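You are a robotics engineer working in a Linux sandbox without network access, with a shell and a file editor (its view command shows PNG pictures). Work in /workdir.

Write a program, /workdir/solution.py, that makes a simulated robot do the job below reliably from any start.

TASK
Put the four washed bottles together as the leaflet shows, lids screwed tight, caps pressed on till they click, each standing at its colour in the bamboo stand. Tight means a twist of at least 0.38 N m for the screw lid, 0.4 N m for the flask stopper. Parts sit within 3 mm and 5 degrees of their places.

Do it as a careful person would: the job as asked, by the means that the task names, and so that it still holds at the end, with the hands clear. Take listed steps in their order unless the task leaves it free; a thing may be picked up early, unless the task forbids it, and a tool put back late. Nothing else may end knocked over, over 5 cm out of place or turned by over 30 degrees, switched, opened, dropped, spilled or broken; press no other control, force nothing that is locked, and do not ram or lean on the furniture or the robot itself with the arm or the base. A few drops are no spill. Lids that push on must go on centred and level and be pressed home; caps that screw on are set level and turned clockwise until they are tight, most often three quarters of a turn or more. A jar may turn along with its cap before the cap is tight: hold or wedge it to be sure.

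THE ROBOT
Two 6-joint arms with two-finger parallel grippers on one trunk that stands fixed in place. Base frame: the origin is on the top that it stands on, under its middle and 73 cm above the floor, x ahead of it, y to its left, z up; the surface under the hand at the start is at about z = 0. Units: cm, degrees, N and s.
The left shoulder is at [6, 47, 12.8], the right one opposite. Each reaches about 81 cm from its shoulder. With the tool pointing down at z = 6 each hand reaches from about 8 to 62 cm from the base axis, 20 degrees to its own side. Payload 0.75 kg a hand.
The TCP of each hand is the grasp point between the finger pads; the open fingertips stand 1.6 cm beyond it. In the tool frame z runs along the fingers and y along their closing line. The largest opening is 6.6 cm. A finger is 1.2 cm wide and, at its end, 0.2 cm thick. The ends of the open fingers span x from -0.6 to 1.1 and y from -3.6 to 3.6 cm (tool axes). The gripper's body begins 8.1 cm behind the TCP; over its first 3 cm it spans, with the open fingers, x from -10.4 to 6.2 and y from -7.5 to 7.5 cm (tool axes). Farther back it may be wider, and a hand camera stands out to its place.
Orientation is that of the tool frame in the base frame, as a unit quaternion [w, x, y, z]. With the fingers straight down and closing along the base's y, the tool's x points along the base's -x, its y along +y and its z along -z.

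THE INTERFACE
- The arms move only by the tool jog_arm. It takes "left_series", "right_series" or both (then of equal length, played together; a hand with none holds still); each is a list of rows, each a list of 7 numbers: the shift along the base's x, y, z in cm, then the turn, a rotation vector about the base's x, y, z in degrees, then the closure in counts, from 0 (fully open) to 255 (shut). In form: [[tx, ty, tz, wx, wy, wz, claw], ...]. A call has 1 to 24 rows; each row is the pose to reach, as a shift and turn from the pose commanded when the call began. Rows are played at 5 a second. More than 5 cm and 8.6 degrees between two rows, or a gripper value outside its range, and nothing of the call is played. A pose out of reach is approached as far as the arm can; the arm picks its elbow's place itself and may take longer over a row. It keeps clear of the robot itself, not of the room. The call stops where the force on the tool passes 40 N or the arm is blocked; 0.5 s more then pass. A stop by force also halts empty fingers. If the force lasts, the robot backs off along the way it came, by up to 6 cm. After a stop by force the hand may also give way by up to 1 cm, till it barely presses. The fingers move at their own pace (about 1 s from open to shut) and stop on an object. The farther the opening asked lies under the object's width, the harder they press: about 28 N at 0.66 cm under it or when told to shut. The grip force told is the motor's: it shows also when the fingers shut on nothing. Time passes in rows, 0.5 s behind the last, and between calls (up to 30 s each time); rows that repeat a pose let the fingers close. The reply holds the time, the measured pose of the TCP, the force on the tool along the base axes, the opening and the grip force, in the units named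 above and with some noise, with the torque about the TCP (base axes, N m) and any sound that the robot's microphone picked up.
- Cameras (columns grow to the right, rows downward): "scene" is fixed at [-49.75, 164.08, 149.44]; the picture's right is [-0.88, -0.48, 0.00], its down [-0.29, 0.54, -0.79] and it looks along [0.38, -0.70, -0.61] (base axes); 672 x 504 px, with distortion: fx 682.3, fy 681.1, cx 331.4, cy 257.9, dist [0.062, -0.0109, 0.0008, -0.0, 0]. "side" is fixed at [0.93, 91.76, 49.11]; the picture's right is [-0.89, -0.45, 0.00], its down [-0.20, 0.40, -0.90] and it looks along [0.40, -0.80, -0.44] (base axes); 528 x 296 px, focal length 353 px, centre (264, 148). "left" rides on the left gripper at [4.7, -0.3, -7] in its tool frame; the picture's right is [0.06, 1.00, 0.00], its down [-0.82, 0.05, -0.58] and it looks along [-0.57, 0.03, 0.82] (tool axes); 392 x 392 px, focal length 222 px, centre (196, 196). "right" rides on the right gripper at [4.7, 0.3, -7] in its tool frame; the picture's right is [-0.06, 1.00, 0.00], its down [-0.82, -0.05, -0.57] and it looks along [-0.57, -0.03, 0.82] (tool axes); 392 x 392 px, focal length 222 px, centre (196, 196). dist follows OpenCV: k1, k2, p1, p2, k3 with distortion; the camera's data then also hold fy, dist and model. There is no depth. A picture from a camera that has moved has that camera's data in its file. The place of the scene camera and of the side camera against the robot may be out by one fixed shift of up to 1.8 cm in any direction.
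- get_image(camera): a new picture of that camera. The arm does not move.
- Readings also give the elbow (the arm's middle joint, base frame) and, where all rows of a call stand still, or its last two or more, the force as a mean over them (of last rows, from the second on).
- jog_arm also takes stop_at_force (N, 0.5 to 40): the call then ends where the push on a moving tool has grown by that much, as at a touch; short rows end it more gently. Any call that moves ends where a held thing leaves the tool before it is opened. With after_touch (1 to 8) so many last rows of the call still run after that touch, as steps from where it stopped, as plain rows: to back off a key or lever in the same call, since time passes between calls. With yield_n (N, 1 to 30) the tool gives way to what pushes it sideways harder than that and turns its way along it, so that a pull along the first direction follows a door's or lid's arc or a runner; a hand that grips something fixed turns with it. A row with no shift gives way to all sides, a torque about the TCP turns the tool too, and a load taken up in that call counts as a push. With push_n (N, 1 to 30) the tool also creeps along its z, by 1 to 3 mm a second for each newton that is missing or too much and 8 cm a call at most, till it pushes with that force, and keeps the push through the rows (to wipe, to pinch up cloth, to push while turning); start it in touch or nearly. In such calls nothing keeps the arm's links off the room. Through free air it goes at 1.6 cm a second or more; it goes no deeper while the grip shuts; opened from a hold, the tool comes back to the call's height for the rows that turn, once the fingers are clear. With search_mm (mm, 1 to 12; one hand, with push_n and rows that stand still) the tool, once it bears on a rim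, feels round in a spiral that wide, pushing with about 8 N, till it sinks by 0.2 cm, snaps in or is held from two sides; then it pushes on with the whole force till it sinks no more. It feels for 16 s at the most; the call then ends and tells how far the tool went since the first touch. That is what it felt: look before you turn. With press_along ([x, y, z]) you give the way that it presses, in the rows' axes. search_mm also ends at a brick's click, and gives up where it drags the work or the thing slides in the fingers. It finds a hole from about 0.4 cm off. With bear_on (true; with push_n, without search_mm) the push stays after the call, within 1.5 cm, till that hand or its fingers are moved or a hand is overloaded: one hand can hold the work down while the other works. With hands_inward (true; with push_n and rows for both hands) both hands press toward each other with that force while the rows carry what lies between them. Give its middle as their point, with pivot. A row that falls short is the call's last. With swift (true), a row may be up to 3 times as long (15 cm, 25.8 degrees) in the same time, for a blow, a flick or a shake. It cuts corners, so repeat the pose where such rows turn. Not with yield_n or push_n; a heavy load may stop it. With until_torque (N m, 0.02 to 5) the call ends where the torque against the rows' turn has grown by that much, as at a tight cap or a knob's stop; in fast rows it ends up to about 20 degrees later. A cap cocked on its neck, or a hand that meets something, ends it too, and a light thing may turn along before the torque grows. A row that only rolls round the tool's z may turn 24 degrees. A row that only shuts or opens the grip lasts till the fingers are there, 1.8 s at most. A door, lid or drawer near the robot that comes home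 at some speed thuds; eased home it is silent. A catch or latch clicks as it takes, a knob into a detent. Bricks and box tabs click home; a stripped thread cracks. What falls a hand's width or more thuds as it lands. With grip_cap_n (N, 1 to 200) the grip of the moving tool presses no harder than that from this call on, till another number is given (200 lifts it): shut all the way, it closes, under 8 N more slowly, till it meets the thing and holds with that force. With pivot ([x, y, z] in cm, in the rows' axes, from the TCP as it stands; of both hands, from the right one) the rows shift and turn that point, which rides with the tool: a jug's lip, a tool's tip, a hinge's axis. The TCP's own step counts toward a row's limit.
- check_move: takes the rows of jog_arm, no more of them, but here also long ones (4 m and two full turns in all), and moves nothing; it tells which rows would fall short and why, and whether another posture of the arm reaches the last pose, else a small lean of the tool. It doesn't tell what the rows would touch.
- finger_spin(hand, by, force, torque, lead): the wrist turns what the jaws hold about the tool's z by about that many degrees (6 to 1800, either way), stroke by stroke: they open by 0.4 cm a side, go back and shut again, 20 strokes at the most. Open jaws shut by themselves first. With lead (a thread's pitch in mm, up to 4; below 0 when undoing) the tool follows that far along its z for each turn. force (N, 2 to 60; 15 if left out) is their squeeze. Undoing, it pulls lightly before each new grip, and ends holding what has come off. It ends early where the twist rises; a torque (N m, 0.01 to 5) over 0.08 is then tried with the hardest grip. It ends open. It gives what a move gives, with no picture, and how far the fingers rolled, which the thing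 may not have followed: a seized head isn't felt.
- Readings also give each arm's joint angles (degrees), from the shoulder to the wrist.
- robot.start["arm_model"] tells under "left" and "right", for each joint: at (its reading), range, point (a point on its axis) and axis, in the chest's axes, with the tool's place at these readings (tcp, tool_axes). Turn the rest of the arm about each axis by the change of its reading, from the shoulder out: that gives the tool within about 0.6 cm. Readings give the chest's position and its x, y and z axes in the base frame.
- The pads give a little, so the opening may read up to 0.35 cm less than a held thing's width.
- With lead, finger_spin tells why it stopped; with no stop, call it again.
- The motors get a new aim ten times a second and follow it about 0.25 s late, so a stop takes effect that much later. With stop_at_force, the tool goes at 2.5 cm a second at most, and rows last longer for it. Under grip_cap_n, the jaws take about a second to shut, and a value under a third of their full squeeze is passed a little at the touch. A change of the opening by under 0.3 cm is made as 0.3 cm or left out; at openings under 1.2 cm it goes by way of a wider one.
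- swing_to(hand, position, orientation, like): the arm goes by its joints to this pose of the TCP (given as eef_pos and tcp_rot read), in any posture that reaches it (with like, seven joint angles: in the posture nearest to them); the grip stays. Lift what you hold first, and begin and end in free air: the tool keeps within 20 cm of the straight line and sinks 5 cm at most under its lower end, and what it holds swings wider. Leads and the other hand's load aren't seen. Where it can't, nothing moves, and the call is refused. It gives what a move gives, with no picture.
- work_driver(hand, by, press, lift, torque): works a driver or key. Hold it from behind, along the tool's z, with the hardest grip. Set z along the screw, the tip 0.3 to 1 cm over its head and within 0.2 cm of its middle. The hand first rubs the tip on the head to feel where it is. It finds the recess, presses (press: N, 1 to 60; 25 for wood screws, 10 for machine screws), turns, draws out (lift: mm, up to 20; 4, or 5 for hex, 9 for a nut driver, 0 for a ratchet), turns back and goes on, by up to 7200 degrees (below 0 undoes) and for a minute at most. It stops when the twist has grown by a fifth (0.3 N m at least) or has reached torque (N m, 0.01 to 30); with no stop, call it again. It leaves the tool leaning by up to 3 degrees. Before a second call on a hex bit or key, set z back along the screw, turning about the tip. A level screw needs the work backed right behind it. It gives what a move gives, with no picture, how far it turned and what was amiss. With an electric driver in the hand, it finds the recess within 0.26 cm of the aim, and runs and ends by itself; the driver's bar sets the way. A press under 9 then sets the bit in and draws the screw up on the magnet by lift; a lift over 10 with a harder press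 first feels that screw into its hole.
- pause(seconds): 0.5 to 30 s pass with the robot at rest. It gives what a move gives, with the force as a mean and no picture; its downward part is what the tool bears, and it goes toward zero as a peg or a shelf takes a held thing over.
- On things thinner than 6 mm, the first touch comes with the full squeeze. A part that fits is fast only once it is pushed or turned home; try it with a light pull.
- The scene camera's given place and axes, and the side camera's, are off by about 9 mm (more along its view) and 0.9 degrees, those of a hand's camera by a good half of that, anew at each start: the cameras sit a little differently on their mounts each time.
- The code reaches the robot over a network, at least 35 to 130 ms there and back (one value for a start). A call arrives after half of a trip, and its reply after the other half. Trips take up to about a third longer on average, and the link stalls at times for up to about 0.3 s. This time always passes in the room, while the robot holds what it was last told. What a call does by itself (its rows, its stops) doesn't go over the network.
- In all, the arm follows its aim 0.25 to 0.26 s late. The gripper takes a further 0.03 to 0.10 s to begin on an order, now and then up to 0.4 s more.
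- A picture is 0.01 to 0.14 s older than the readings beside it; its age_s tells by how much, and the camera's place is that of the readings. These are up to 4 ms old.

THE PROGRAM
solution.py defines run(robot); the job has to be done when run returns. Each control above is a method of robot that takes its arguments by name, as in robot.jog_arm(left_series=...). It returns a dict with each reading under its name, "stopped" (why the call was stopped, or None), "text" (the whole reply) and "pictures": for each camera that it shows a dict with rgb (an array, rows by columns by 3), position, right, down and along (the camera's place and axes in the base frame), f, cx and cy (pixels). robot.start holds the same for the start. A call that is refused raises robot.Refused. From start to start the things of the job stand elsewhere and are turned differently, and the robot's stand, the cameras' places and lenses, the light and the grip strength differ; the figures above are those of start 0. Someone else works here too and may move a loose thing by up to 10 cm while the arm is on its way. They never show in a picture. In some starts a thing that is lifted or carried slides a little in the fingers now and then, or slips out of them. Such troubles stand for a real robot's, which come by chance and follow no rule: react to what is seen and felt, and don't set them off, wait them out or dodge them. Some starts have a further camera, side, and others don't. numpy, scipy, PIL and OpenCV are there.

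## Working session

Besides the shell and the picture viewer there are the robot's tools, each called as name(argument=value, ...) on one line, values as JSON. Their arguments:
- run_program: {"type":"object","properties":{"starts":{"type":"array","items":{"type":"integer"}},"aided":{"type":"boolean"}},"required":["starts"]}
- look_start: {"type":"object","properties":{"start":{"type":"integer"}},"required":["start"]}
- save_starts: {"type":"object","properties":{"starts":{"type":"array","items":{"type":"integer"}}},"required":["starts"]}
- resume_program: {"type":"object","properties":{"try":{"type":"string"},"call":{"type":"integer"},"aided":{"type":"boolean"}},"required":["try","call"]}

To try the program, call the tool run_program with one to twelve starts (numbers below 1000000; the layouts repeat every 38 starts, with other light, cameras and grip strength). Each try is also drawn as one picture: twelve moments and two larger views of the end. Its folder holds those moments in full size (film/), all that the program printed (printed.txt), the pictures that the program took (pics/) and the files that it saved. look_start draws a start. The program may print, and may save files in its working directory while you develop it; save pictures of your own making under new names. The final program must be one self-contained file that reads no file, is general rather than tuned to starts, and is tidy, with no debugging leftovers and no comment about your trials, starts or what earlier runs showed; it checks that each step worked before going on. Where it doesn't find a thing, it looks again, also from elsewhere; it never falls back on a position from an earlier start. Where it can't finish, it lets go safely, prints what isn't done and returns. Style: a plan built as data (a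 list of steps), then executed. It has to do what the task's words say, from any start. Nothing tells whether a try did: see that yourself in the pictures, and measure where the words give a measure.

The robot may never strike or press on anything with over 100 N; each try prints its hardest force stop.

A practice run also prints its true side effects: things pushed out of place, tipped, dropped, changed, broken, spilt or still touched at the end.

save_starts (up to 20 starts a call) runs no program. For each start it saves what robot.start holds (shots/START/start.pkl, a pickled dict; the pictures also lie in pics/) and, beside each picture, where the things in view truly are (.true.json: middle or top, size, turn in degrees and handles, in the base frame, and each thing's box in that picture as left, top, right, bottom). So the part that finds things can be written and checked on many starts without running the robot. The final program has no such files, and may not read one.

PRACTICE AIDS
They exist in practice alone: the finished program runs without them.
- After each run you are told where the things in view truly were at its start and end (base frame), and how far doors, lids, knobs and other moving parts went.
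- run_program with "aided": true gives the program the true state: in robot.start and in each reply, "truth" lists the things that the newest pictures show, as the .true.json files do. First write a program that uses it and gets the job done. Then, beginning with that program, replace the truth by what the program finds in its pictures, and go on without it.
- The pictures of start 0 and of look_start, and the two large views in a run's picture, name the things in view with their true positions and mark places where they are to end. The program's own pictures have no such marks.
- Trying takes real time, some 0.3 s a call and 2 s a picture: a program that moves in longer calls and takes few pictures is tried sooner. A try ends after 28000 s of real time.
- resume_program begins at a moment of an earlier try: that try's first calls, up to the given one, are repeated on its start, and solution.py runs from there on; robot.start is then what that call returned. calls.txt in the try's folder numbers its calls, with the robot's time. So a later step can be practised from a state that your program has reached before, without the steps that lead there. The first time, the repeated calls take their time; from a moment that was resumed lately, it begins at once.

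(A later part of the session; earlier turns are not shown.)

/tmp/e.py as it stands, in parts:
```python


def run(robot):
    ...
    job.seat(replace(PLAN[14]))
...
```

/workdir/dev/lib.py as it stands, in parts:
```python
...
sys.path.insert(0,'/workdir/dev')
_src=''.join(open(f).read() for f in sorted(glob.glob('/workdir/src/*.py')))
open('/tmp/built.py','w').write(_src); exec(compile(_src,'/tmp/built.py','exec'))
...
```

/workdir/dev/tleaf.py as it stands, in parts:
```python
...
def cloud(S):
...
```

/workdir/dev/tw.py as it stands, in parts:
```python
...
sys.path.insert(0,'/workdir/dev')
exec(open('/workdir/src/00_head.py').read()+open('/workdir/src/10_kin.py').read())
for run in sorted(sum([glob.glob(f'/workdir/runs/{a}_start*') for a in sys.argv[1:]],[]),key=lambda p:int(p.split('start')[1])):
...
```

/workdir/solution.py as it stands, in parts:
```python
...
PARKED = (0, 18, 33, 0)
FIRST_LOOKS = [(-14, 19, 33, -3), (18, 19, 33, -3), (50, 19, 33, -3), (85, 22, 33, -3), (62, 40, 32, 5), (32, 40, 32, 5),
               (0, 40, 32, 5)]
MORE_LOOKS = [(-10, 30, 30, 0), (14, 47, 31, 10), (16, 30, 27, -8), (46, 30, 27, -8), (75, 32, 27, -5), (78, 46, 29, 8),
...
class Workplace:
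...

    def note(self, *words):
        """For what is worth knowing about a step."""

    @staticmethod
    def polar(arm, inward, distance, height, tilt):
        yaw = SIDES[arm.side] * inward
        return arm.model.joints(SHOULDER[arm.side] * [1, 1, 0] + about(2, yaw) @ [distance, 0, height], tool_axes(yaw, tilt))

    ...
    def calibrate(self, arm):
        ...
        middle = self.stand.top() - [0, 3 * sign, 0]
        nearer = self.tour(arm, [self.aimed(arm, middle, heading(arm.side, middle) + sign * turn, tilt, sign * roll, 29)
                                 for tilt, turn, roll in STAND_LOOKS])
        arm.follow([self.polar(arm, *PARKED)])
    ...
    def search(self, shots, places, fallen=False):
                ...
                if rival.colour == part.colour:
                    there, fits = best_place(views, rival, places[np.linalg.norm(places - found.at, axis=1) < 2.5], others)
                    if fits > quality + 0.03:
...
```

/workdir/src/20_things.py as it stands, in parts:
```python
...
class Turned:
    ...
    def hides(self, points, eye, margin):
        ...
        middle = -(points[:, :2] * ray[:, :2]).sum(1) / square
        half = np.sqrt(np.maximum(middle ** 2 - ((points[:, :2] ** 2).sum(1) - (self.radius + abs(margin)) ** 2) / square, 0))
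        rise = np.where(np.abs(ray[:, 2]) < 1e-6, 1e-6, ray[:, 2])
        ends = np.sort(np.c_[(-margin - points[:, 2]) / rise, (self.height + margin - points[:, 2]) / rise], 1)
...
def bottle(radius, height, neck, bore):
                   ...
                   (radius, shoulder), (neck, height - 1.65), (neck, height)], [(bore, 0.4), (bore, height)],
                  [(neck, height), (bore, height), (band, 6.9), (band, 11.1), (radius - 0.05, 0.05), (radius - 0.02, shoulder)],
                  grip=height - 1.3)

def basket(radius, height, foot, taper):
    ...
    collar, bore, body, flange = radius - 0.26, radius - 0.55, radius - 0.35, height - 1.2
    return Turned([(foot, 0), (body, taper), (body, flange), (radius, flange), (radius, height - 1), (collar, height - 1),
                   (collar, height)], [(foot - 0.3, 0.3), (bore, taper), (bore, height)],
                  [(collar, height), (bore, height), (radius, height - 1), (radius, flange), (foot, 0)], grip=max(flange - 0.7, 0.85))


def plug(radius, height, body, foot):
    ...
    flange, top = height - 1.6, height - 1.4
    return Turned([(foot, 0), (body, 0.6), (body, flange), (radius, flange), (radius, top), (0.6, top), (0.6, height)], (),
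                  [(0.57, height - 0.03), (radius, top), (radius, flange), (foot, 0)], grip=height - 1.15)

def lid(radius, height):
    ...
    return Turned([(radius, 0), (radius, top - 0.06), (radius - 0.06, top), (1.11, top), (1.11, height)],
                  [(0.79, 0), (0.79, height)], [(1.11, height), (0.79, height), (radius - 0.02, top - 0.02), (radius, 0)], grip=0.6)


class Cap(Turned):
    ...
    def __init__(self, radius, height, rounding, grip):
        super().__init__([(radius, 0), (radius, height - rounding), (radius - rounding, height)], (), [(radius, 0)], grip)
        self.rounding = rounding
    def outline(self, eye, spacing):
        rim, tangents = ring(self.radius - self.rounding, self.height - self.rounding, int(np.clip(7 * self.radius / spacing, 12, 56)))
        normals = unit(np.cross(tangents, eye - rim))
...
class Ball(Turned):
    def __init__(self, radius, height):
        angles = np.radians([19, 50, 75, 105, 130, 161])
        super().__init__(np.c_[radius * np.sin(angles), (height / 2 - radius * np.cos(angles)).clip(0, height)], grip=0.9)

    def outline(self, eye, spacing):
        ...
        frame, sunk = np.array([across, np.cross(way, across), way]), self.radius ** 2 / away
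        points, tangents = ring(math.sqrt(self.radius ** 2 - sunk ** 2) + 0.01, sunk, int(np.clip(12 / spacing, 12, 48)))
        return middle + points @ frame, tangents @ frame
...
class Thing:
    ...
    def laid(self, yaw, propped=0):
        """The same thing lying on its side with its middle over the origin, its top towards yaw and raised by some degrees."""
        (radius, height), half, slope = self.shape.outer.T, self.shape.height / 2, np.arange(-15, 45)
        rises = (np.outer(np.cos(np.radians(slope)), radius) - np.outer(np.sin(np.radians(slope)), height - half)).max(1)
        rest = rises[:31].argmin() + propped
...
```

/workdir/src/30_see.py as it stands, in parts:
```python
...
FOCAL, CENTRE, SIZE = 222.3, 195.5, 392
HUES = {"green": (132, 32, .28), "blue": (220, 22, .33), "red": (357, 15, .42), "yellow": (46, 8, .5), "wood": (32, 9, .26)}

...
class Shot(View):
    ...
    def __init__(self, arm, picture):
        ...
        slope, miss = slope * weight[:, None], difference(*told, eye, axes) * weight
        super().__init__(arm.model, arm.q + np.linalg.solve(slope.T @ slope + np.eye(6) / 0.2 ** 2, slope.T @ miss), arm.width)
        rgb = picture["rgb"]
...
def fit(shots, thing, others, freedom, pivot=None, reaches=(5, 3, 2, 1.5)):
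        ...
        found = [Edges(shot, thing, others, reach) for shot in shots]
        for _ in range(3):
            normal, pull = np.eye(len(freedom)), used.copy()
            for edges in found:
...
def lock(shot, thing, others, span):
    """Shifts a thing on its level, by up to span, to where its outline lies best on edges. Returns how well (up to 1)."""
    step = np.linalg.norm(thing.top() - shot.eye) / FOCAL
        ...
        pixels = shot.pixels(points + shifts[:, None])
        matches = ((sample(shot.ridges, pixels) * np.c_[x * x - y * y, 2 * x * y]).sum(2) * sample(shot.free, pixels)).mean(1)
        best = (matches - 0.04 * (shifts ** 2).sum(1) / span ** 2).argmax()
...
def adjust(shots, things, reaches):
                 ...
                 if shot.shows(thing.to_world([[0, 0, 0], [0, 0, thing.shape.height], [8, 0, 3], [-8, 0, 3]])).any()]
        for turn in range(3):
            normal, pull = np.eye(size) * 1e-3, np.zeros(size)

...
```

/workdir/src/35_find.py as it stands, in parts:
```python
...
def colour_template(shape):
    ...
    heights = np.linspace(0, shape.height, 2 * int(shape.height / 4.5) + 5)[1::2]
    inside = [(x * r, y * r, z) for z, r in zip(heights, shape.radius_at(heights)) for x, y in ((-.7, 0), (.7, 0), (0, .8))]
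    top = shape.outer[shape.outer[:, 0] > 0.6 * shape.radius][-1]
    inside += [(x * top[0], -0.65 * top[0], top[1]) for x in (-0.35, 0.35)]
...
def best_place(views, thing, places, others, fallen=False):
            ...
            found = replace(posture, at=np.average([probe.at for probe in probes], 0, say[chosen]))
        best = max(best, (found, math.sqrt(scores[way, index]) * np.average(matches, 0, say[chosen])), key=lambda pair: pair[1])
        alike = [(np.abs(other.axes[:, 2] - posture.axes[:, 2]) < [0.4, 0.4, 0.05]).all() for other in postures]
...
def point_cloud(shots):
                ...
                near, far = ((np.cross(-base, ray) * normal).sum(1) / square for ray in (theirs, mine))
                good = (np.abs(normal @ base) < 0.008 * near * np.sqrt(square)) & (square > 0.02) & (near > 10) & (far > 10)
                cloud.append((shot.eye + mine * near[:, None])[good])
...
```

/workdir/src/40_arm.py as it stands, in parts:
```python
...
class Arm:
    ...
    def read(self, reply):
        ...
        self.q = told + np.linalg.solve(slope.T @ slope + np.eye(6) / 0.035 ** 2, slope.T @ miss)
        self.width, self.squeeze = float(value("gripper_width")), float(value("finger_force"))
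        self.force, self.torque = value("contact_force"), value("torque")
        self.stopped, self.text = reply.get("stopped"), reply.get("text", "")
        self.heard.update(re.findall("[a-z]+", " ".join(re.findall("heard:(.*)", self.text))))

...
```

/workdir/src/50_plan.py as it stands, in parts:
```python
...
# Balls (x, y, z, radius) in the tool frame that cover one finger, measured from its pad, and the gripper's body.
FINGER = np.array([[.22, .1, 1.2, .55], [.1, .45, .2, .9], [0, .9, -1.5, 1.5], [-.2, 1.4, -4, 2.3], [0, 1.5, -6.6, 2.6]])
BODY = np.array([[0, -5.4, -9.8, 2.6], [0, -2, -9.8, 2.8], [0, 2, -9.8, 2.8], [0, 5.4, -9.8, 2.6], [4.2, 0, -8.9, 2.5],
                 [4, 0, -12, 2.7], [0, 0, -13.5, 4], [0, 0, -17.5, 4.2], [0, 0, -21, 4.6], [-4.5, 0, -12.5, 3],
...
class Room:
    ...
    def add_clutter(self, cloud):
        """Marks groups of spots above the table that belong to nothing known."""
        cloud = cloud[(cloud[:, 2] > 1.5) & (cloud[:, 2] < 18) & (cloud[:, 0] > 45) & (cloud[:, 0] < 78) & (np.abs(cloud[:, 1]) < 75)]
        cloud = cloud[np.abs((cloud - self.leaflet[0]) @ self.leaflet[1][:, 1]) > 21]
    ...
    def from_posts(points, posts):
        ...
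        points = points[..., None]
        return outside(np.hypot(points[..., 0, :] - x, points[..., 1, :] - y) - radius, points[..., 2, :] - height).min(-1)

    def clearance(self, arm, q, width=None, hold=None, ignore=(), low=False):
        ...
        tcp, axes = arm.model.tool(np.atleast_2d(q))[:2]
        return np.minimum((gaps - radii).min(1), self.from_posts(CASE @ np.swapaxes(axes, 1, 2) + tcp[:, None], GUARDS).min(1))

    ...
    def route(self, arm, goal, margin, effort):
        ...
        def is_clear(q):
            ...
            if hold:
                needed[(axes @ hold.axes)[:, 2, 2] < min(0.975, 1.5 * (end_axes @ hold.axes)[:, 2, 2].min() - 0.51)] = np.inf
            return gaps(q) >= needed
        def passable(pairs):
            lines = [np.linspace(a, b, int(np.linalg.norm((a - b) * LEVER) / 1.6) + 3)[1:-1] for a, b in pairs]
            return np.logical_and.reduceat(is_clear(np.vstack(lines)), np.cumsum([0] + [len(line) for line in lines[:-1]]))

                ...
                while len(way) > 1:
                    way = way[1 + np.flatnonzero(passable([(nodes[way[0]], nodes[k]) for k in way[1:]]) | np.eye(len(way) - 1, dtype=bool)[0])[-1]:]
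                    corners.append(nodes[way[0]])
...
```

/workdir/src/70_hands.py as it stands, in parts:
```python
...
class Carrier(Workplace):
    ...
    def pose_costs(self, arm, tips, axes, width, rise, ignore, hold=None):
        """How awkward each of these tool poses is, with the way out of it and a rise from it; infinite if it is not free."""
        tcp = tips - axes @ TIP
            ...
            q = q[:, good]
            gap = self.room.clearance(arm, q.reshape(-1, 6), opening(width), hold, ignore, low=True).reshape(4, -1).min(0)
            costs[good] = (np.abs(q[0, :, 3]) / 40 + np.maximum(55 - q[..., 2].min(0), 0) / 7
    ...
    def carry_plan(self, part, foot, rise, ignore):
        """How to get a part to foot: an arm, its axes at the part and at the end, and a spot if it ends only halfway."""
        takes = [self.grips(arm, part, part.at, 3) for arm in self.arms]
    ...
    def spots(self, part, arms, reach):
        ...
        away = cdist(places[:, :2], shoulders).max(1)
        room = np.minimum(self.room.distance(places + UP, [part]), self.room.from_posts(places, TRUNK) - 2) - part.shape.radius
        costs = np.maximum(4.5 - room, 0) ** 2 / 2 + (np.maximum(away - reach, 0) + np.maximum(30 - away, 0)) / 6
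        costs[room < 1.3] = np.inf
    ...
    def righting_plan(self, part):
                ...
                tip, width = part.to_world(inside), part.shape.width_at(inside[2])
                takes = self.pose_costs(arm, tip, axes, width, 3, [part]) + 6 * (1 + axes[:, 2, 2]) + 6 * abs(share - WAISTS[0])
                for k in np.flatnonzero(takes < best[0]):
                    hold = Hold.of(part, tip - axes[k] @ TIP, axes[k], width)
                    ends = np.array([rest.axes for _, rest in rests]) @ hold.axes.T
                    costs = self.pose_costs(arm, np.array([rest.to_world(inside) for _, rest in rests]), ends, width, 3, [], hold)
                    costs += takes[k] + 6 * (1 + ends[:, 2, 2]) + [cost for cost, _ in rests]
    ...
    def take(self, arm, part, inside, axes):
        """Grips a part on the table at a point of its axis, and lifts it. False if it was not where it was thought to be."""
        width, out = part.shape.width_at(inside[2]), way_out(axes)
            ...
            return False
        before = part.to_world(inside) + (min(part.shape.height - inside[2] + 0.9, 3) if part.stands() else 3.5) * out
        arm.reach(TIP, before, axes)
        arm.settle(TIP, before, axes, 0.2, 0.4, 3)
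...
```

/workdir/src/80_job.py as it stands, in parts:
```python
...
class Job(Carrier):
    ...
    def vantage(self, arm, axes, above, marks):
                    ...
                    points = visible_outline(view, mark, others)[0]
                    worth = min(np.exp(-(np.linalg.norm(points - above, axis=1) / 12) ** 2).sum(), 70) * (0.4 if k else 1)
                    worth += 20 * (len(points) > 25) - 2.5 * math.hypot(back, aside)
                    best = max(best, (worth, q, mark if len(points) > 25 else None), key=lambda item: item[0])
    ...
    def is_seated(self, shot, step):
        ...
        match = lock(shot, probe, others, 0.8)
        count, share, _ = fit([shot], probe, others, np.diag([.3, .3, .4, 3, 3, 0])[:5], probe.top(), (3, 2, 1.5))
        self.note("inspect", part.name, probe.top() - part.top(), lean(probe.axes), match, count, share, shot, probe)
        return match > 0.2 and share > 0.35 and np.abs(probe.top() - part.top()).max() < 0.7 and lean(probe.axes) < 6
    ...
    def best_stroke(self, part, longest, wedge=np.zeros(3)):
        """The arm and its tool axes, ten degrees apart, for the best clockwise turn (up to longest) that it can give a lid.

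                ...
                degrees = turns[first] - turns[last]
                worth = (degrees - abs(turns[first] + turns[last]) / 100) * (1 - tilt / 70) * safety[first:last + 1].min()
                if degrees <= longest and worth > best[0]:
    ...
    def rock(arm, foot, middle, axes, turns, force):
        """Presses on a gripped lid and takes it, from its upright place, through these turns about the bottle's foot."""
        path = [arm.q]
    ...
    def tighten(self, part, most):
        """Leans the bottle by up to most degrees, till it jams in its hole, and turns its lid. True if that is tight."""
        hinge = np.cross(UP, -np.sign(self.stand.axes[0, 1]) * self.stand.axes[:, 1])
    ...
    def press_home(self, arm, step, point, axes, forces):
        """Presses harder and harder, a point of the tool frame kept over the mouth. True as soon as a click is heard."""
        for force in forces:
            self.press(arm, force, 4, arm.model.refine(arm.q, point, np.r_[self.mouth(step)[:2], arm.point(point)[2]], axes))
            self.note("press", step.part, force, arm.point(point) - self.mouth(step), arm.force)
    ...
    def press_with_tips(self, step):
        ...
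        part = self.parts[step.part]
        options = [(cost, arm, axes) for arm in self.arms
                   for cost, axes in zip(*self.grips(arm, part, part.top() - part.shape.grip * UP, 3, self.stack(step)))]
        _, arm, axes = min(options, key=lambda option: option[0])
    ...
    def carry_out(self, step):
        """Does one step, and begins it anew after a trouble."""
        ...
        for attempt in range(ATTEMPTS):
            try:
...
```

resume_program(try="035_start62", call=529, aided=true)

```text
start 62: the program ran to its end; ended at 833 s after 84 calls; force stops 0; side effects: none; picture: runs/036_start62/film.png
truly, at the start (base frame, cm): bamboo bottle stand middle [37.4, 15.1, 1.7], turned -94.0 degrees; infuser bottle middle [50.9, 45.1, 8.0], turned -6.0 degrees; fruit basket middle [19.7, -30.5, 4.9], turned 65.0 degrees; pip sieve middle [47.5, 7.9, 1.3], turned 179.0 degrees; mixer bottle middle [60.8, -19.5, 7.5], turned -150.0 degrees; wire mixing ball middle [23.0, 47.0, 1.8], turned -168.0 degrees; strainer middle [28.9, -33.2, 1.3], turned 101.0 degrees; tea flask middle [64.0, 52.7, 8.3], turned -84.0 degrees; tea basket middle [19.8, 28.6, 3.6], turned -23.0 degrees; filter bottle middle [30.5, -21.1, 8.5], turned 95.0 degrees; filter holder middle [23.1, 53.2, 4.1], turned -1.0 degrees; carbon filter middle [10.9, -8.7, 2.6], turned -92.0 degrees; screw lid middle [34.2, -12.1, 2.3], turned -106.0 degrees; spout cap middle [17.0, 19.4, 1.0], turned 5.0 degrees; screw lid middle [33.9, 44.6, 2.2], turned -40.0 degrees; spout cap middle [25.6, 17.7, 1.0], turned 41.0 degrees
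truly, at the end (base frame, cm): bamboo bottle stand middle [37.2, 14.7, 1.7], turned -94.0 degrees; infuser bottle middle [38.5, 28.1, 8.8], turned -34.0 degrees; fruit basket middle [38.5, 28.1, 13.2], turned 138.0 degrees; pip sieve middle [38.4, 28.2, 18.4], turned -156.0 degrees; mixer bottle middle [37.8, 19.3, 8.3], turned -68.0 degrees; strainer middle [37.7, 19.3, 15.7], turned -174.0 degrees; tea flask middle [37.3, 10.2, 9.1], turned -50.0 degrees; tea basket middle [37.3, 10.1, 14.9], turned 72.0 degrees; filter bottle middle [36.6, 1.3, 9.3], turned 40.0 degrees; filter holder middle [36.6, 1.2, 14.9], turned 136.0 degrees; carbon filter middle [36.6, 1.2, 18.0], turned -73.0 degrees; screw lid middle [34.2, -12.1, 2.3], turned -106.0 degrees; spout cap middle [17.0, 19.4, 1.0], turned 5.0 degrees; screw lid middle [33.9, 44.6, 2.2], turned -40.0 degrees; spout cap middle [25.6, 17.7, 1.0], turned 41.0 degrees; flask stopper middle [37.3, 10.2, 17.4], turned 151.0 degrees
```

```bash
cd /workdir; cut -c1-170 runs/036_start62/notes.txt; cat runs/036_start62/printed.txt
```

```text
 447  705.8 measure stand [-0.19 -0.46 0.06] 0.65 87.17 0.88 | true [0.50 -0.07 -0.02] tilt 0 yaw -94.0
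 449  707.4 wedge 0.25 0.28 0.49 0.01 0.14 0.12 0.12 0.13 0.14 0.14 0.24 0.59 [8.51 -3.49 0.00]
 451  709.4 measure stopper [-0.08 -0.17 -0.17] 0.55 56.00 0.86 
 459  720.6 measure stand [0.08 0.23 0.04] 0.72 81.65 0.93 | true [0.49 -0.13 -0.06] tilt 0 yaw -94.0
 461  722.2 measure tea flask [0.11 0.05 -0.05] 0.60 40.11 0.89 | true [0.49 0.03 0.04] tilt 0 yaw 151.0
 461  722.2 inspect stopper [0.03 -0.02 -0.23] 0.55 0.60 57.75 0.93 
 461  722.2 recovered
 463  723.8 measure stopper [0.01 -0.01 -0.14] 0.55 65.00 0.96 
 467  732.3 run down stopper left 7.87 110 0.27 [-0.16 -0.15 -0.11]
 473  741.9 measure stopper [-0.10 -0.24 -0.01] 0.73 61.90 0.90 
 477  750.3 run down stopper left 8.08 110 0.32 [0.04 0.09 -0.13]
 483  760.0 measure stopper [0.18 0.12 -0.01] 0.75 64.00 0.93 
 487  768.5 run down stopper left 7.98 110 0.38 [-0.15 -0.08 -0.13]
 493  777.9 measure stopper [0.01 0.06 0.00] 0.75 65.99 0.97 
 497  786.3 run down stopper left 7.79 110 0.25 [-0.07 -0.13 -0.16]
 503  795.7 measure stopper [0.01 -0.11 0.02] 0.73 67.00 0.97 
 507  804.0 run down stopper left 7.87 110 0.26 [-0.05 0.04 -0.13]
 513  813.5 measure stopper [-0.02 0.09 -0.03] 0.74 63.60 0.94 
 519  821.8   twist 9.60 0.12 [0.05 0.25 0.12] [4.50 -5.80 14.00]
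 520  822.5   twist 10.20 0.37 [0.09 0.21 0.39] [4.00 -5.30 13.90]
 521  823.3   twist 10.80 0.75 [-0.02 0.34 0.75] [4.60 -6.60 14.10]
```

```bash
cd /workdir; awk 'length>120 && !/self.note/ {print FILENAME":"FNR": "length}' src/*.py | tr '\n' ' '; echo; awk 'length>120 && !/self.note/' src/*.py | wc -l; python3 -c "import black" ; python3 -c "import pyflakes"; python3 -c "import pycodestyle"
```

```text
src/20_things.py:53: 126 src/20_things.py:106: 128 src/20_things.py:113: 122 src/20_things.py:115: 134 src/20_things.py:121: 123 src/20_things.py:128: 132 src/20_things.py:135: 122 src/20_things.py:139: 135 src/20_things.py:148: 122 src/20_things.py:155: 121 src/20_things.py:206: 127 src/20_things.py:208: 121 src/30_see.py:4: 124 src/30_see.py:86: 127 src/30_see.py:217: 122 src/30_see.py:228: 126 src/35_find.py:28: 124 src/35_find.py:95: 128 src/35_find.py:118: 124 src/50_plan.py:4: 121 src/50_plan.py:76: 134 src/50_plan.py:129: 123 src/50_plan.py:142: 127 src/50_plan.py:184: 125 src/50_plan.py:189: 123 src/50_plan.py:216: 148 src/60_eyes.py:5: 121 src/60_eyes.py:35: 125 src/60_eyes.py:147: 123 src/70_hands.py:33: 125 src/70_hands.py:41: 122 src/70_hands.py:60: 121 src/70_hands.py:84: 127 src/70_hands.py:109: 128 src/70_hands.py:113: 130 src/70_hands.py:126: 125 src/80_job.py:84: 122 src/80_job.py:207: 124 src/80_job.py:225: 122 src/80_job.py:278: 121 src/80_job.py:285: 121 src/80_job.py:360: 121 src/80_job.py:362: 125 src/80_job.py:373: 121 src/80_job.py:422: 127 
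45Traceback (most recent call last):
  File "<string>", line 1, in <module>
    import black
ModuleNotFoundError: No module named 'black'
Traceback (most recent call last):
  File "<string>", line 1, in <module>
    import pyflakes
ModuleNotFoundError: No module named 'pyflakes'
Traceback (most recent call last):
  File "<string>", line 1, in <module>
    import pycodestyle
ModuleNotFoundError: No module named 'pycodestyle'
```

```bash
cd /workdir; cp -r src /tmp/src_before_tidy; cat > /tmp/tidy.py <<'E'
def sub(f, *pairs):
    p='/workdir/src/'+f; s=open(p).read()
    for a,b in pairs:
        assert s.count(a)==1,(f,a,s.count(a))
        s=s.replace(a,b)
    open(p,'w').write(s)
sub('20_things.py',
("""        half = np.sqrt(np.maximum(middle ** 2 - ((points[:, :2] ** 2).sum(1) - (self.radius + abs(margin)) ** 2) / square, 0))
""","""        beyond = (points[:, :2] ** 2).sum(1) - (self.radius + abs(margin)) ** 2
        half = np.sqrt(np.maximum(middle ** 2 - beyond / square, 0))
"""),
("""                  [(neck, height), (bore, height), (band, 6.9), (band, 11.1), (radius - 0.05, 0.05), (radius - 0.02, shoulder)],
                  grip=height - 1.3)""","""                  [(neck, height), (bore, height), (band, 6.9), (band, 11.1), (radius - 0.05, 0.05),
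                   (radius - 0.02, shoulder)], grip=height - 1.3)"""),
("""    return Turned([(foot, 0), (body, taper), (body, flange), (radius, flange), (radius, height - 1), (collar, height - 1),
                   (collar, height)], [(foot - 0.3, 0.3), (bore, taper), (bore, height)],
                  [(collar, height), (bore, height), (radius, height - 1), (radius, flange), (foot, 0)], grip=max(flange - 0.7, 0.85))""",
"""    return Turned([(foot, 0), (body, taper), (body, flange), (radius, flange), (radius, height - 1),
                   (collar, height - 1), (collar, height)], [(foot - 0.3, 0.3), (bore, taper), (bore, height)],
                  [(collar, height), (bore, height), (radius, height - 1), (radius, flange), (foot, 0)],
                  grip=max(flange - 0.7, 0.85))"""),
("""(radius, top), (0.6, top), (0.6, height)], (),
                  [(0.57""","""(radius, top), (0.6, top), (0.6, height)],
                  (), [(0.57"""),
("""                  [(0.79, 0), (0.79, height)], [(1.11, height), (0.79, height), (radius - 0.02, top - 0.02), (radius, 0)], grip=0.6)""",
"""                  [(0.79, 0), (0.79, height)],
                  [(1.11, height), (0.79, height), (radius - 0.02, top - 0.02), (radius, 0)], grip=0.6)"""),
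("""        super().__init__([(radius, 0), (radius, height - rounding), (radius - rounding, height)], (), [(radius, 0)], grip)""",
"""        outer = [(radius, 0), (radius, height - rounding), (radius - rounding, height)]
        super().__init__(outer, (), [(radius, 0)], grip)"""),
("""        rim, tangents = ring(self.radius - self.rounding, self.height - self.rounding, int(np.clip(7 * self.radius / spacing, 12, 56)))""",
"""        count = int(np.clip(7 * self.radius / spacing, 12, 56))
        rim, tangents = ring(self.radius - self.rounding, self.height - self.rounding, count)"""),
("""        super().__init__(np.c_[radius * np.sin(angles), (height / 2 - radius * np.cos(angles)).clip(0, height)], grip=0.9)""",
"""        outer = np.c_[radius * np.sin(angles), (height / 2 - radius * np.cos(angles)).clip(0, height)]
        super().__init__(outer, grip=0.9)"""),
("""        points, tangents = ring(math.sqrt(self.radius ** 2 - sunk ** 2) + 0.01, sunk, int(np.clip(12 / spacing, 12, 48)))""",
"""        count = int(np.clip(12 / spacing, 12, 48))
        points, tangents = ring(math.sqrt(self.radius ** 2 - sunk ** 2) + 0.01, sunk, count)"""),
('''"""The same thing lying on its side with its middle over the origin, its top towards yaw and raised by some degrees."""''',
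'''"""The same thing lying with its middle over the origin, its top towards yaw and raised by some degrees."""'''),
("""        rises = (np.outer(np.cos(np.radians(slope)), radius) - np.outer(np.sin(np.radians(slope)), height - half)).max(1)""",
"""        angles = np.radians(slope)
        rises = (np.outer(np.cos(angles), radius) - np.outer(np.sin(angles), height - half)).max(1)"""))
sub('30_see.py',
('''HUES = {"green": (132, 32, .28), "blue": (220, 22, .33), "red": (357, 15, .42), "yellow": (46, 8, .5), "wood": (32, 9, .26)}''',
'''# colour: hue, its spread, least saturation
HUES = {"green": (132, 32, .28), "blue": (220, 22, .33), "red": (357, 15, .42), "yellow": (46, 8, .5),
        "wood": (32, 9, .26)}'''),
("""        super().__init__(arm.model, arm.q + np.linalg.solve(slope.T @ slope + np.eye(6) / 0.2 ** 2, slope.T @ miss), arm.width)""",
"""        q = arm.q + np.linalg.solve(slope.T @ slope + np.eye(6) / 0.2 ** 2, slope.T @ miss)
        super().__init__(arm.model, q, arm.width)"""),
('''"""Shifts a thing on its level, by up to span, to where its outline lies best on edges. Returns how well (up to 1)."""''',
'''"""Shifts a thing on its level, by up to span, till its outline lies best on edges. Returns how well (up to 1)."""'''),
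("""        matches = ((sample(shot.ridges, pixels) * np.c_[x * x - y * y, 2 * x * y]).sum(2) * sample(shot.free, pixels)).mean(1)""",
"""        aligned = (sample(shot.ridges, pixels) * np.c_[x * x - y * y, 2 * x * y]).sum(2)
        matches = (aligned * sample(shot.free, pixels)).mean(1)"""))
sub('35_find.py',
("""    inside = [(x * r, y * r, z) for z, r in zip(heights, shape.radius_at(heights)) for x, y in ((-.7, 0), (.7, 0), (0, .8))]""",
"""    inside = [(x * r, y * r, z) for z, r in zip(heights, shape.radius_at(heights))
              for x, y in ((-.7, 0), (.7, 0), (0, .8))]"""),
("""        best = max(best, (found, math.sqrt(scores[way, index]) * np.average(matches, 0, say[chosen])), key=lambda pair: pair[1])""",
"""        quality = math.sqrt(scores[way, index]) * np.average(matches, 0, say[chosen])
        best = max(best, (found, quality), key=lambda pair: pair[1])"""),
("""                good = (np.abs(normal @ base) < 0.008 * near * np.sqrt(square)) & (square > 0.02) & (near > 10) & (far > 10)""",
"""                meet = np.abs(normal @ base) < 0.008 * near * np.sqrt(square)
                good = meet & (square > 0.02) & (near > 10) & (far > 10)"""))
sub('50_plan.py',
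("""[-.2, 1.4, -4, 2.3], [0, 1.5, -6.6, 2.6]])""","""[-.2, 1.4, -4, 2.3],
                   [0, 1.5, -6.6, 2.6]])"""),
("""        cloud = cloud[(cloud[:, 2] > 1.5) & (cloud[:, 2] < 18) & (cloud[:, 0] > 45) & (cloud[:, 0] < 78) & (np.abs(cloud[:, 1]) < 75)]""",
"""        cloud = cloud[((cloud > [45, -75, 1.5]) & (cloud < [78, 75, 18])).all(1)]"""),
("""        return outside(np.hypot(points[..., 0, :] - x, points[..., 1, :] - y) - radius, points[..., 2, :] - height).min(-1)""",
"""        away = np.hypot(points[..., 0, :] - x, points[..., 1, :] - y)
        return outside(away - radius, points[..., 2, :] - height).min(-1)"""),
("""        return np.minimum((gaps - radii).min(1), self.from_posts(CASE @ np.swapaxes(axes, 1, 2) + tcp[:, None], GUARDS).min(1))""",
"""        case = CASE @ np.swapaxes(axes, 1, 2) + tcp[:, None]
        return np.minimum((gaps - radii).min(1), self.from_posts(case, GUARDS).min(1))"""),
("""                needed[(axes @ hold.axes)[:, 2, 2] < min(0.975, 1.5 * (end_axes @ hold.axes)[:, 2, 2].min() - 0.51)] = np.inf""",
"""                least_upright = min(0.975, 1.5 * (end_axes @ hold.axes)[:, 2, 2].min() - 0.51)
                needed[(axes @ hold.axes)[:, 2, 2] < least_upright] = np.inf"""),
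("""            return np.logical_and.reduceat(is_clear(np.vstack(lines)), np.cumsum([0] + [len(line) for line in lines[:-1]]))""",
"""            firsts = np.cumsum([0] + [len(line) for line in lines[:-1]])
            return np.logical_and.reduceat(is_clear(np.vstack(lines)), firsts)"""),
("""                    way = way[1 + np.flatnonzero(passable([(nodes[way[0]], nodes[k]) for k in way[1:]]) | np.eye(len(way) - 1, dtype=bool)[0])[-1]:]""",
"""                    shortcuts = passable([(nodes[way[0]], nodes[k]) for k in way[1:]])
                    way = way[1 + max(np.flatnonzero(shortcuts), default=0):]"""))
sub('60_eyes.py',
("""(62, 40, 32, 5), (32, 40, 32, 5),
               (0, 40, 32, 5)]""","""(62, 40, 32, 5),
               (32, 40, 32, 5), (0, 40, 32, 5)]"""),
("""        return arm.model.joints(SHOULDER[arm.side] * [1, 1, 0] + about(2, yaw) @ [distance, 0, height], tool_axes(yaw, tilt))""",
"""        tcp = SHOULDER[arm.side] * [1, 1, 0] + about(2, yaw) @ [distance, 0, height]
        return arm.model.joints(tcp, tool_axes(yaw, tilt))"""),
("""                    there, fits = best_place(views, rival, places[np.linalg.norm(places - found.at, axis=1) < 2.5], others)""",
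"""                    nearby = places[np.linalg.norm(places - found.at, axis=1) < 2.5]
                    there, fits = best_place(views, rival, nearby, others)"""),
("""        nearer = self.tour(arm, [self.aimed(arm, middle, heading(arm.side, middle) + sign * turn, tilt, sign * roll, 29)
""","""        nearer = self.tour(arm, [self.aimed(arm, middle, heading(arm.side, middle) + sign * turn, tilt, sign * roll, 29)
"""))
sub('70_hands.py',
('''"""How awkward each of these tool poses is, with the way out of it and a rise from it; infinite if it is not free."""''',
'''"""How awkward each of these tool poses is, with the way out of it and a rise; infinite if it is not free."""'''),
("""            gap = self.room.clearance(arm, q.reshape(-1, 6), opening(width), hold, ignore, low=True).reshape(4, -1).min(0)""",
"""            gaps = self.room.clearance(arm, q.reshape(-1, 6), opening(width), hold, ignore, low=True)
            gap = gaps.reshape(4, -1).min(0)"""),
('''"""How to get a part to foot: an arm, its axes at the part and at the end, and a spot if it ends only halfway."""''',
'''"""How to get a part to foot: an arm, its axes at the part and at the end, and a spot if that is halfway."""'''),
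("""        room = np.minimum(self.room.distance(places + UP, [part]), self.room.from_posts(places, TRUNK) - 2) - part.shape.radius""",
"""        room = np.minimum(self.room.distance(places + UP, [part]), self.room.from_posts(places, TRUNK) - 2)
        room -= part.shape.radius"""),
("""                takes = self.pose_costs(arm, tip, axes, width, 3, [part]) + 6 * (1 + axes[:, 2, 2]) + 6 * abs(share - WAISTS[0])""",
"""                takes = self.pose_costs(arm, tip, axes, width, 3, [part])
                takes += 6 * (1 + axes[:, 2, 2]) + 6 * abs(share - WAISTS[0])"""),
("""                    costs = self.pose_costs(arm, np.array([rest.to_world(inside) for _, rest in rests]), ends, width, 3, [], hold)""",
"""                    tips = np.array([rest.to_world(inside) for _, rest in rests])
                    costs = self.pose_costs(arm, tips, ends, width, 3, [], hold)"""),
('''"""Grips a part on the table at a point of its axis, and lifts it. False if it was not where it was thought to be."""''',
'''"""Grips a part on the table at a point of its axis, and lifts it. False if it has to be tried anew."""'''),
("""        before = part.to_world(inside) + (min(part.shape.height - inside[2] + 0.9, 3) if part.stands() else 3.5) * out
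""","""        before = part.to_world(inside) + (min(part.shape.height - inside[2] + 0.9, 3) if part.stands() else 3.5) * out
"""))
sub('80_job.py',
("""                    worth = min(np.exp(-(np.linalg.norm(points - above, axis=1) / 12) ** 2).sum(), 70) * (0.4 if k else 1)
                    worth += 20""","""                    nearness = np.exp(-(np.linalg.norm(points - above, axis=1) / 12) ** 2).sum()
                    worth = min(nearness, 70) * (0.4 if k else 1)
                    worth += 20"""),
('''"""The arm and its tool axes, ten degrees apart, for the best clockwise turn (up to longest) that it can give a lid.''',
'''"""The arm and its tool axes, ten degrees apart, for the best clockwise turn of a lid, up to longest degrees.'''),
("""                worth = (degrees - abs(turns[first] + turns[last]) / 100) * (1 - tilt / 70) * safety[first:last + 1].min()""",
"""                aside = abs(turns[first] + turns[last])
                worth = (degrees - aside / 100) * (1 - tilt / 70) * safety[first:last + 1].min()"""),
('''"""Presses on a gripped lid and takes it, from its upright place, through these turns about the bottle's foot."""''',
'''"""Presses on a gripped lid and takes it through these turns, from upright, about the bottle's foot."""'''),
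('''"""Leans the bottle by up to most degrees, till it jams in its hole, and turns its lid. True if that is tight."""''',
'''"""Leans the bottle by up to most degrees, so that it jams in its hole, and turns its lid. True if tight."""'''),
('''"""Presses harder and harder, a point of the tool frame kept over the mouth. True as soon as a click is heard."""''',
'''"""Presses harder and harder, a point of the tool frame kept over the mouth. True once a click is heard."""'''),
("""            self.press(arm, force, 4, arm.model.refine(arm.q, point, np.r_[self.mouth(step)[:2], arm.point(point)[2]], axes))""",
"""            centred = np.r_[self.mouth(step)[:2], arm.point(point)[2]]
            self.press(arm, force, 4, arm.model.refine(arm.q, point, centred, axes))"""),
("""        options = [(cost, arm, axes) for arm in self.arms
                   for cost, axes in zip(*self.grips(arm, part, part.top() - part.shape.grip * UP, 3, self.stack(step)))]""",
"""        foot = part.top() - part.shape.grip * UP
        options = [(cost, arm, axes) for arm in self.arms
                   for cost, axes in zip(*self.grips(arm, part, foot, 3, self.stack(step)))]"""),
("""        actions = {"insert": self.insert, "sink": self.sink, "recheck": self.recheck, "screw": self.screw, "click": self.click}""",
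"""        actions = {"insert": self.insert, "sink": self.sink, "recheck": self.recheck, "screw": self.screw,
                   "click": self.click}"""))
E
python3 /tmp/tidy.py; awk 'length>120 && !/self.note/ {print FILENAME":"FNR": "$0}' src/*.py
cat > dev/final.py <<'E'
import glob,re,ast
s='\n\n'.join(open(f).read().strip('\n')+'\n' for f in sorted(glob.glob('/workdir/src/*.py')))
s=s.replace('''    def note(self, *words):
        """For what is worth knowing about a step."""

''','')
s=re.sub(r'^ *self\.note\(.*\)\n','',s,flags=re.M)
assert 'note' not in s
ast.parse(s); open('/workdir/solution.py','w').write(s); print(len(s.split('\n')),'lines')
E
python3 dev/final.py; python3 - <<'E'
import ast,re
s=open('/workdir/solution.py').read(); T=ast.parse(s)
# names assigned in a function but never read; defs and constants never used
for f in ast.walk(T):
    if isinstance(f,ast.FunctionDef):
        st={n.id for n in ast.walk(f) if isinstance(n,ast.Name) and isinstance(n.ctx,ast.Store)}|{a.arg for a in f.args.args}
        ld={n.id for n in ast.walk(f) if isinstance(n,ast.Name) and isinstance(n.ctx,ast.Load)}
        u=st-ld-{'_','self','cls'}
        if u: print('unused in',f.name,u)
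        if len(re.findall(r'\b'+f.name+r'\b',s))<2: print('never called',f.name)
for n in T.body:
    if isinstance(n,ast.Assign):
        for m in ast.walk(n.targets[0]):
            if isinstance(m,ast.Name) and len(re.findall(r'\b'+m.id+r'\b',s))<2: print('const',m.id)
for a in set(re.findall(r'self\.(\w+)',s)):
    if len(re.findall(r'\b'+a+r'\b',s))<2: print('attr',a)
E
```

```text
2276 lines
unused in adjust {'turn'}
never called run
unused in outline {'spacing'}
unused in is_seated {'count'}
attr squeeze
```

```bash
cd /workdir; python3 - <<'E'
exec(open('/tmp/tidy.py').read().split("sub('20_things.py'")[0])
sub('30_see.py',("        for turn in range(3):\n            normal, pull = np.eye(size) * 1e-3","        for _ in range(3):\n            normal, pull = np.eye(size) * 1e-3"))
sub('40_arm.py',('''self.width, self.squeeze = float(value("gripper_width")), float(value("finger_force"))
        self.force, self.torque = value("contact_force"), value("torque")
        self.stopped, self.text = reply.get("stopped"), reply.get("text", "")
        self.heard.update(re.findall("[a-z]+", " ".join(re.findall("heard:(.*)", self.text))))''','''self.width, self.force, self.torque = float(value("gripper_width")), value("contact_force"), value("torque")
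        self.stopped = reply.get("stopped")
        self.heard.update(re.findall("[a-z]+", " ".join(re.findall("heard:(.*)", reply.get("text", "")))))'''))
sub('80_job.py',("count, share, _ = fit([shot], probe, others, np.diag([.3, .3, .4, 3, 3, 0])[:5], probe.top(), (3, 2, 1.5))","share = fit([shot], probe, others, np.diag([.3, .3, .4, 3, 3, 0])[:5], probe.top(), (3, 2, 1.5))[1]"),("lean(probe.axes), match, count, share, shot, probe)","lean(probe.axes), match, share, shot, probe)"))
E
grep -n "\.text" src/*.py dev/wrap.py | head; cp /tmp/e_main.py /tmp/e.py; sh dev/mk.sh; tail -3 solution.py
```

```text
        if last == 99: job.finish(); print('ALL DONE', job.robot.n, round(job.robot.t), 'cpu', round(_time.process_time()))
    except Exception: print(job.robot.n, _tb.format_exc()[-(60 if isinstance(sys.exc_info()[1], Trouble) else 400):]); dump(job, 'x'); [job.robot.get_image(camera=c) for c in ('left', 'right', 'scene')]
def run(robot): dev_run(robot)
```

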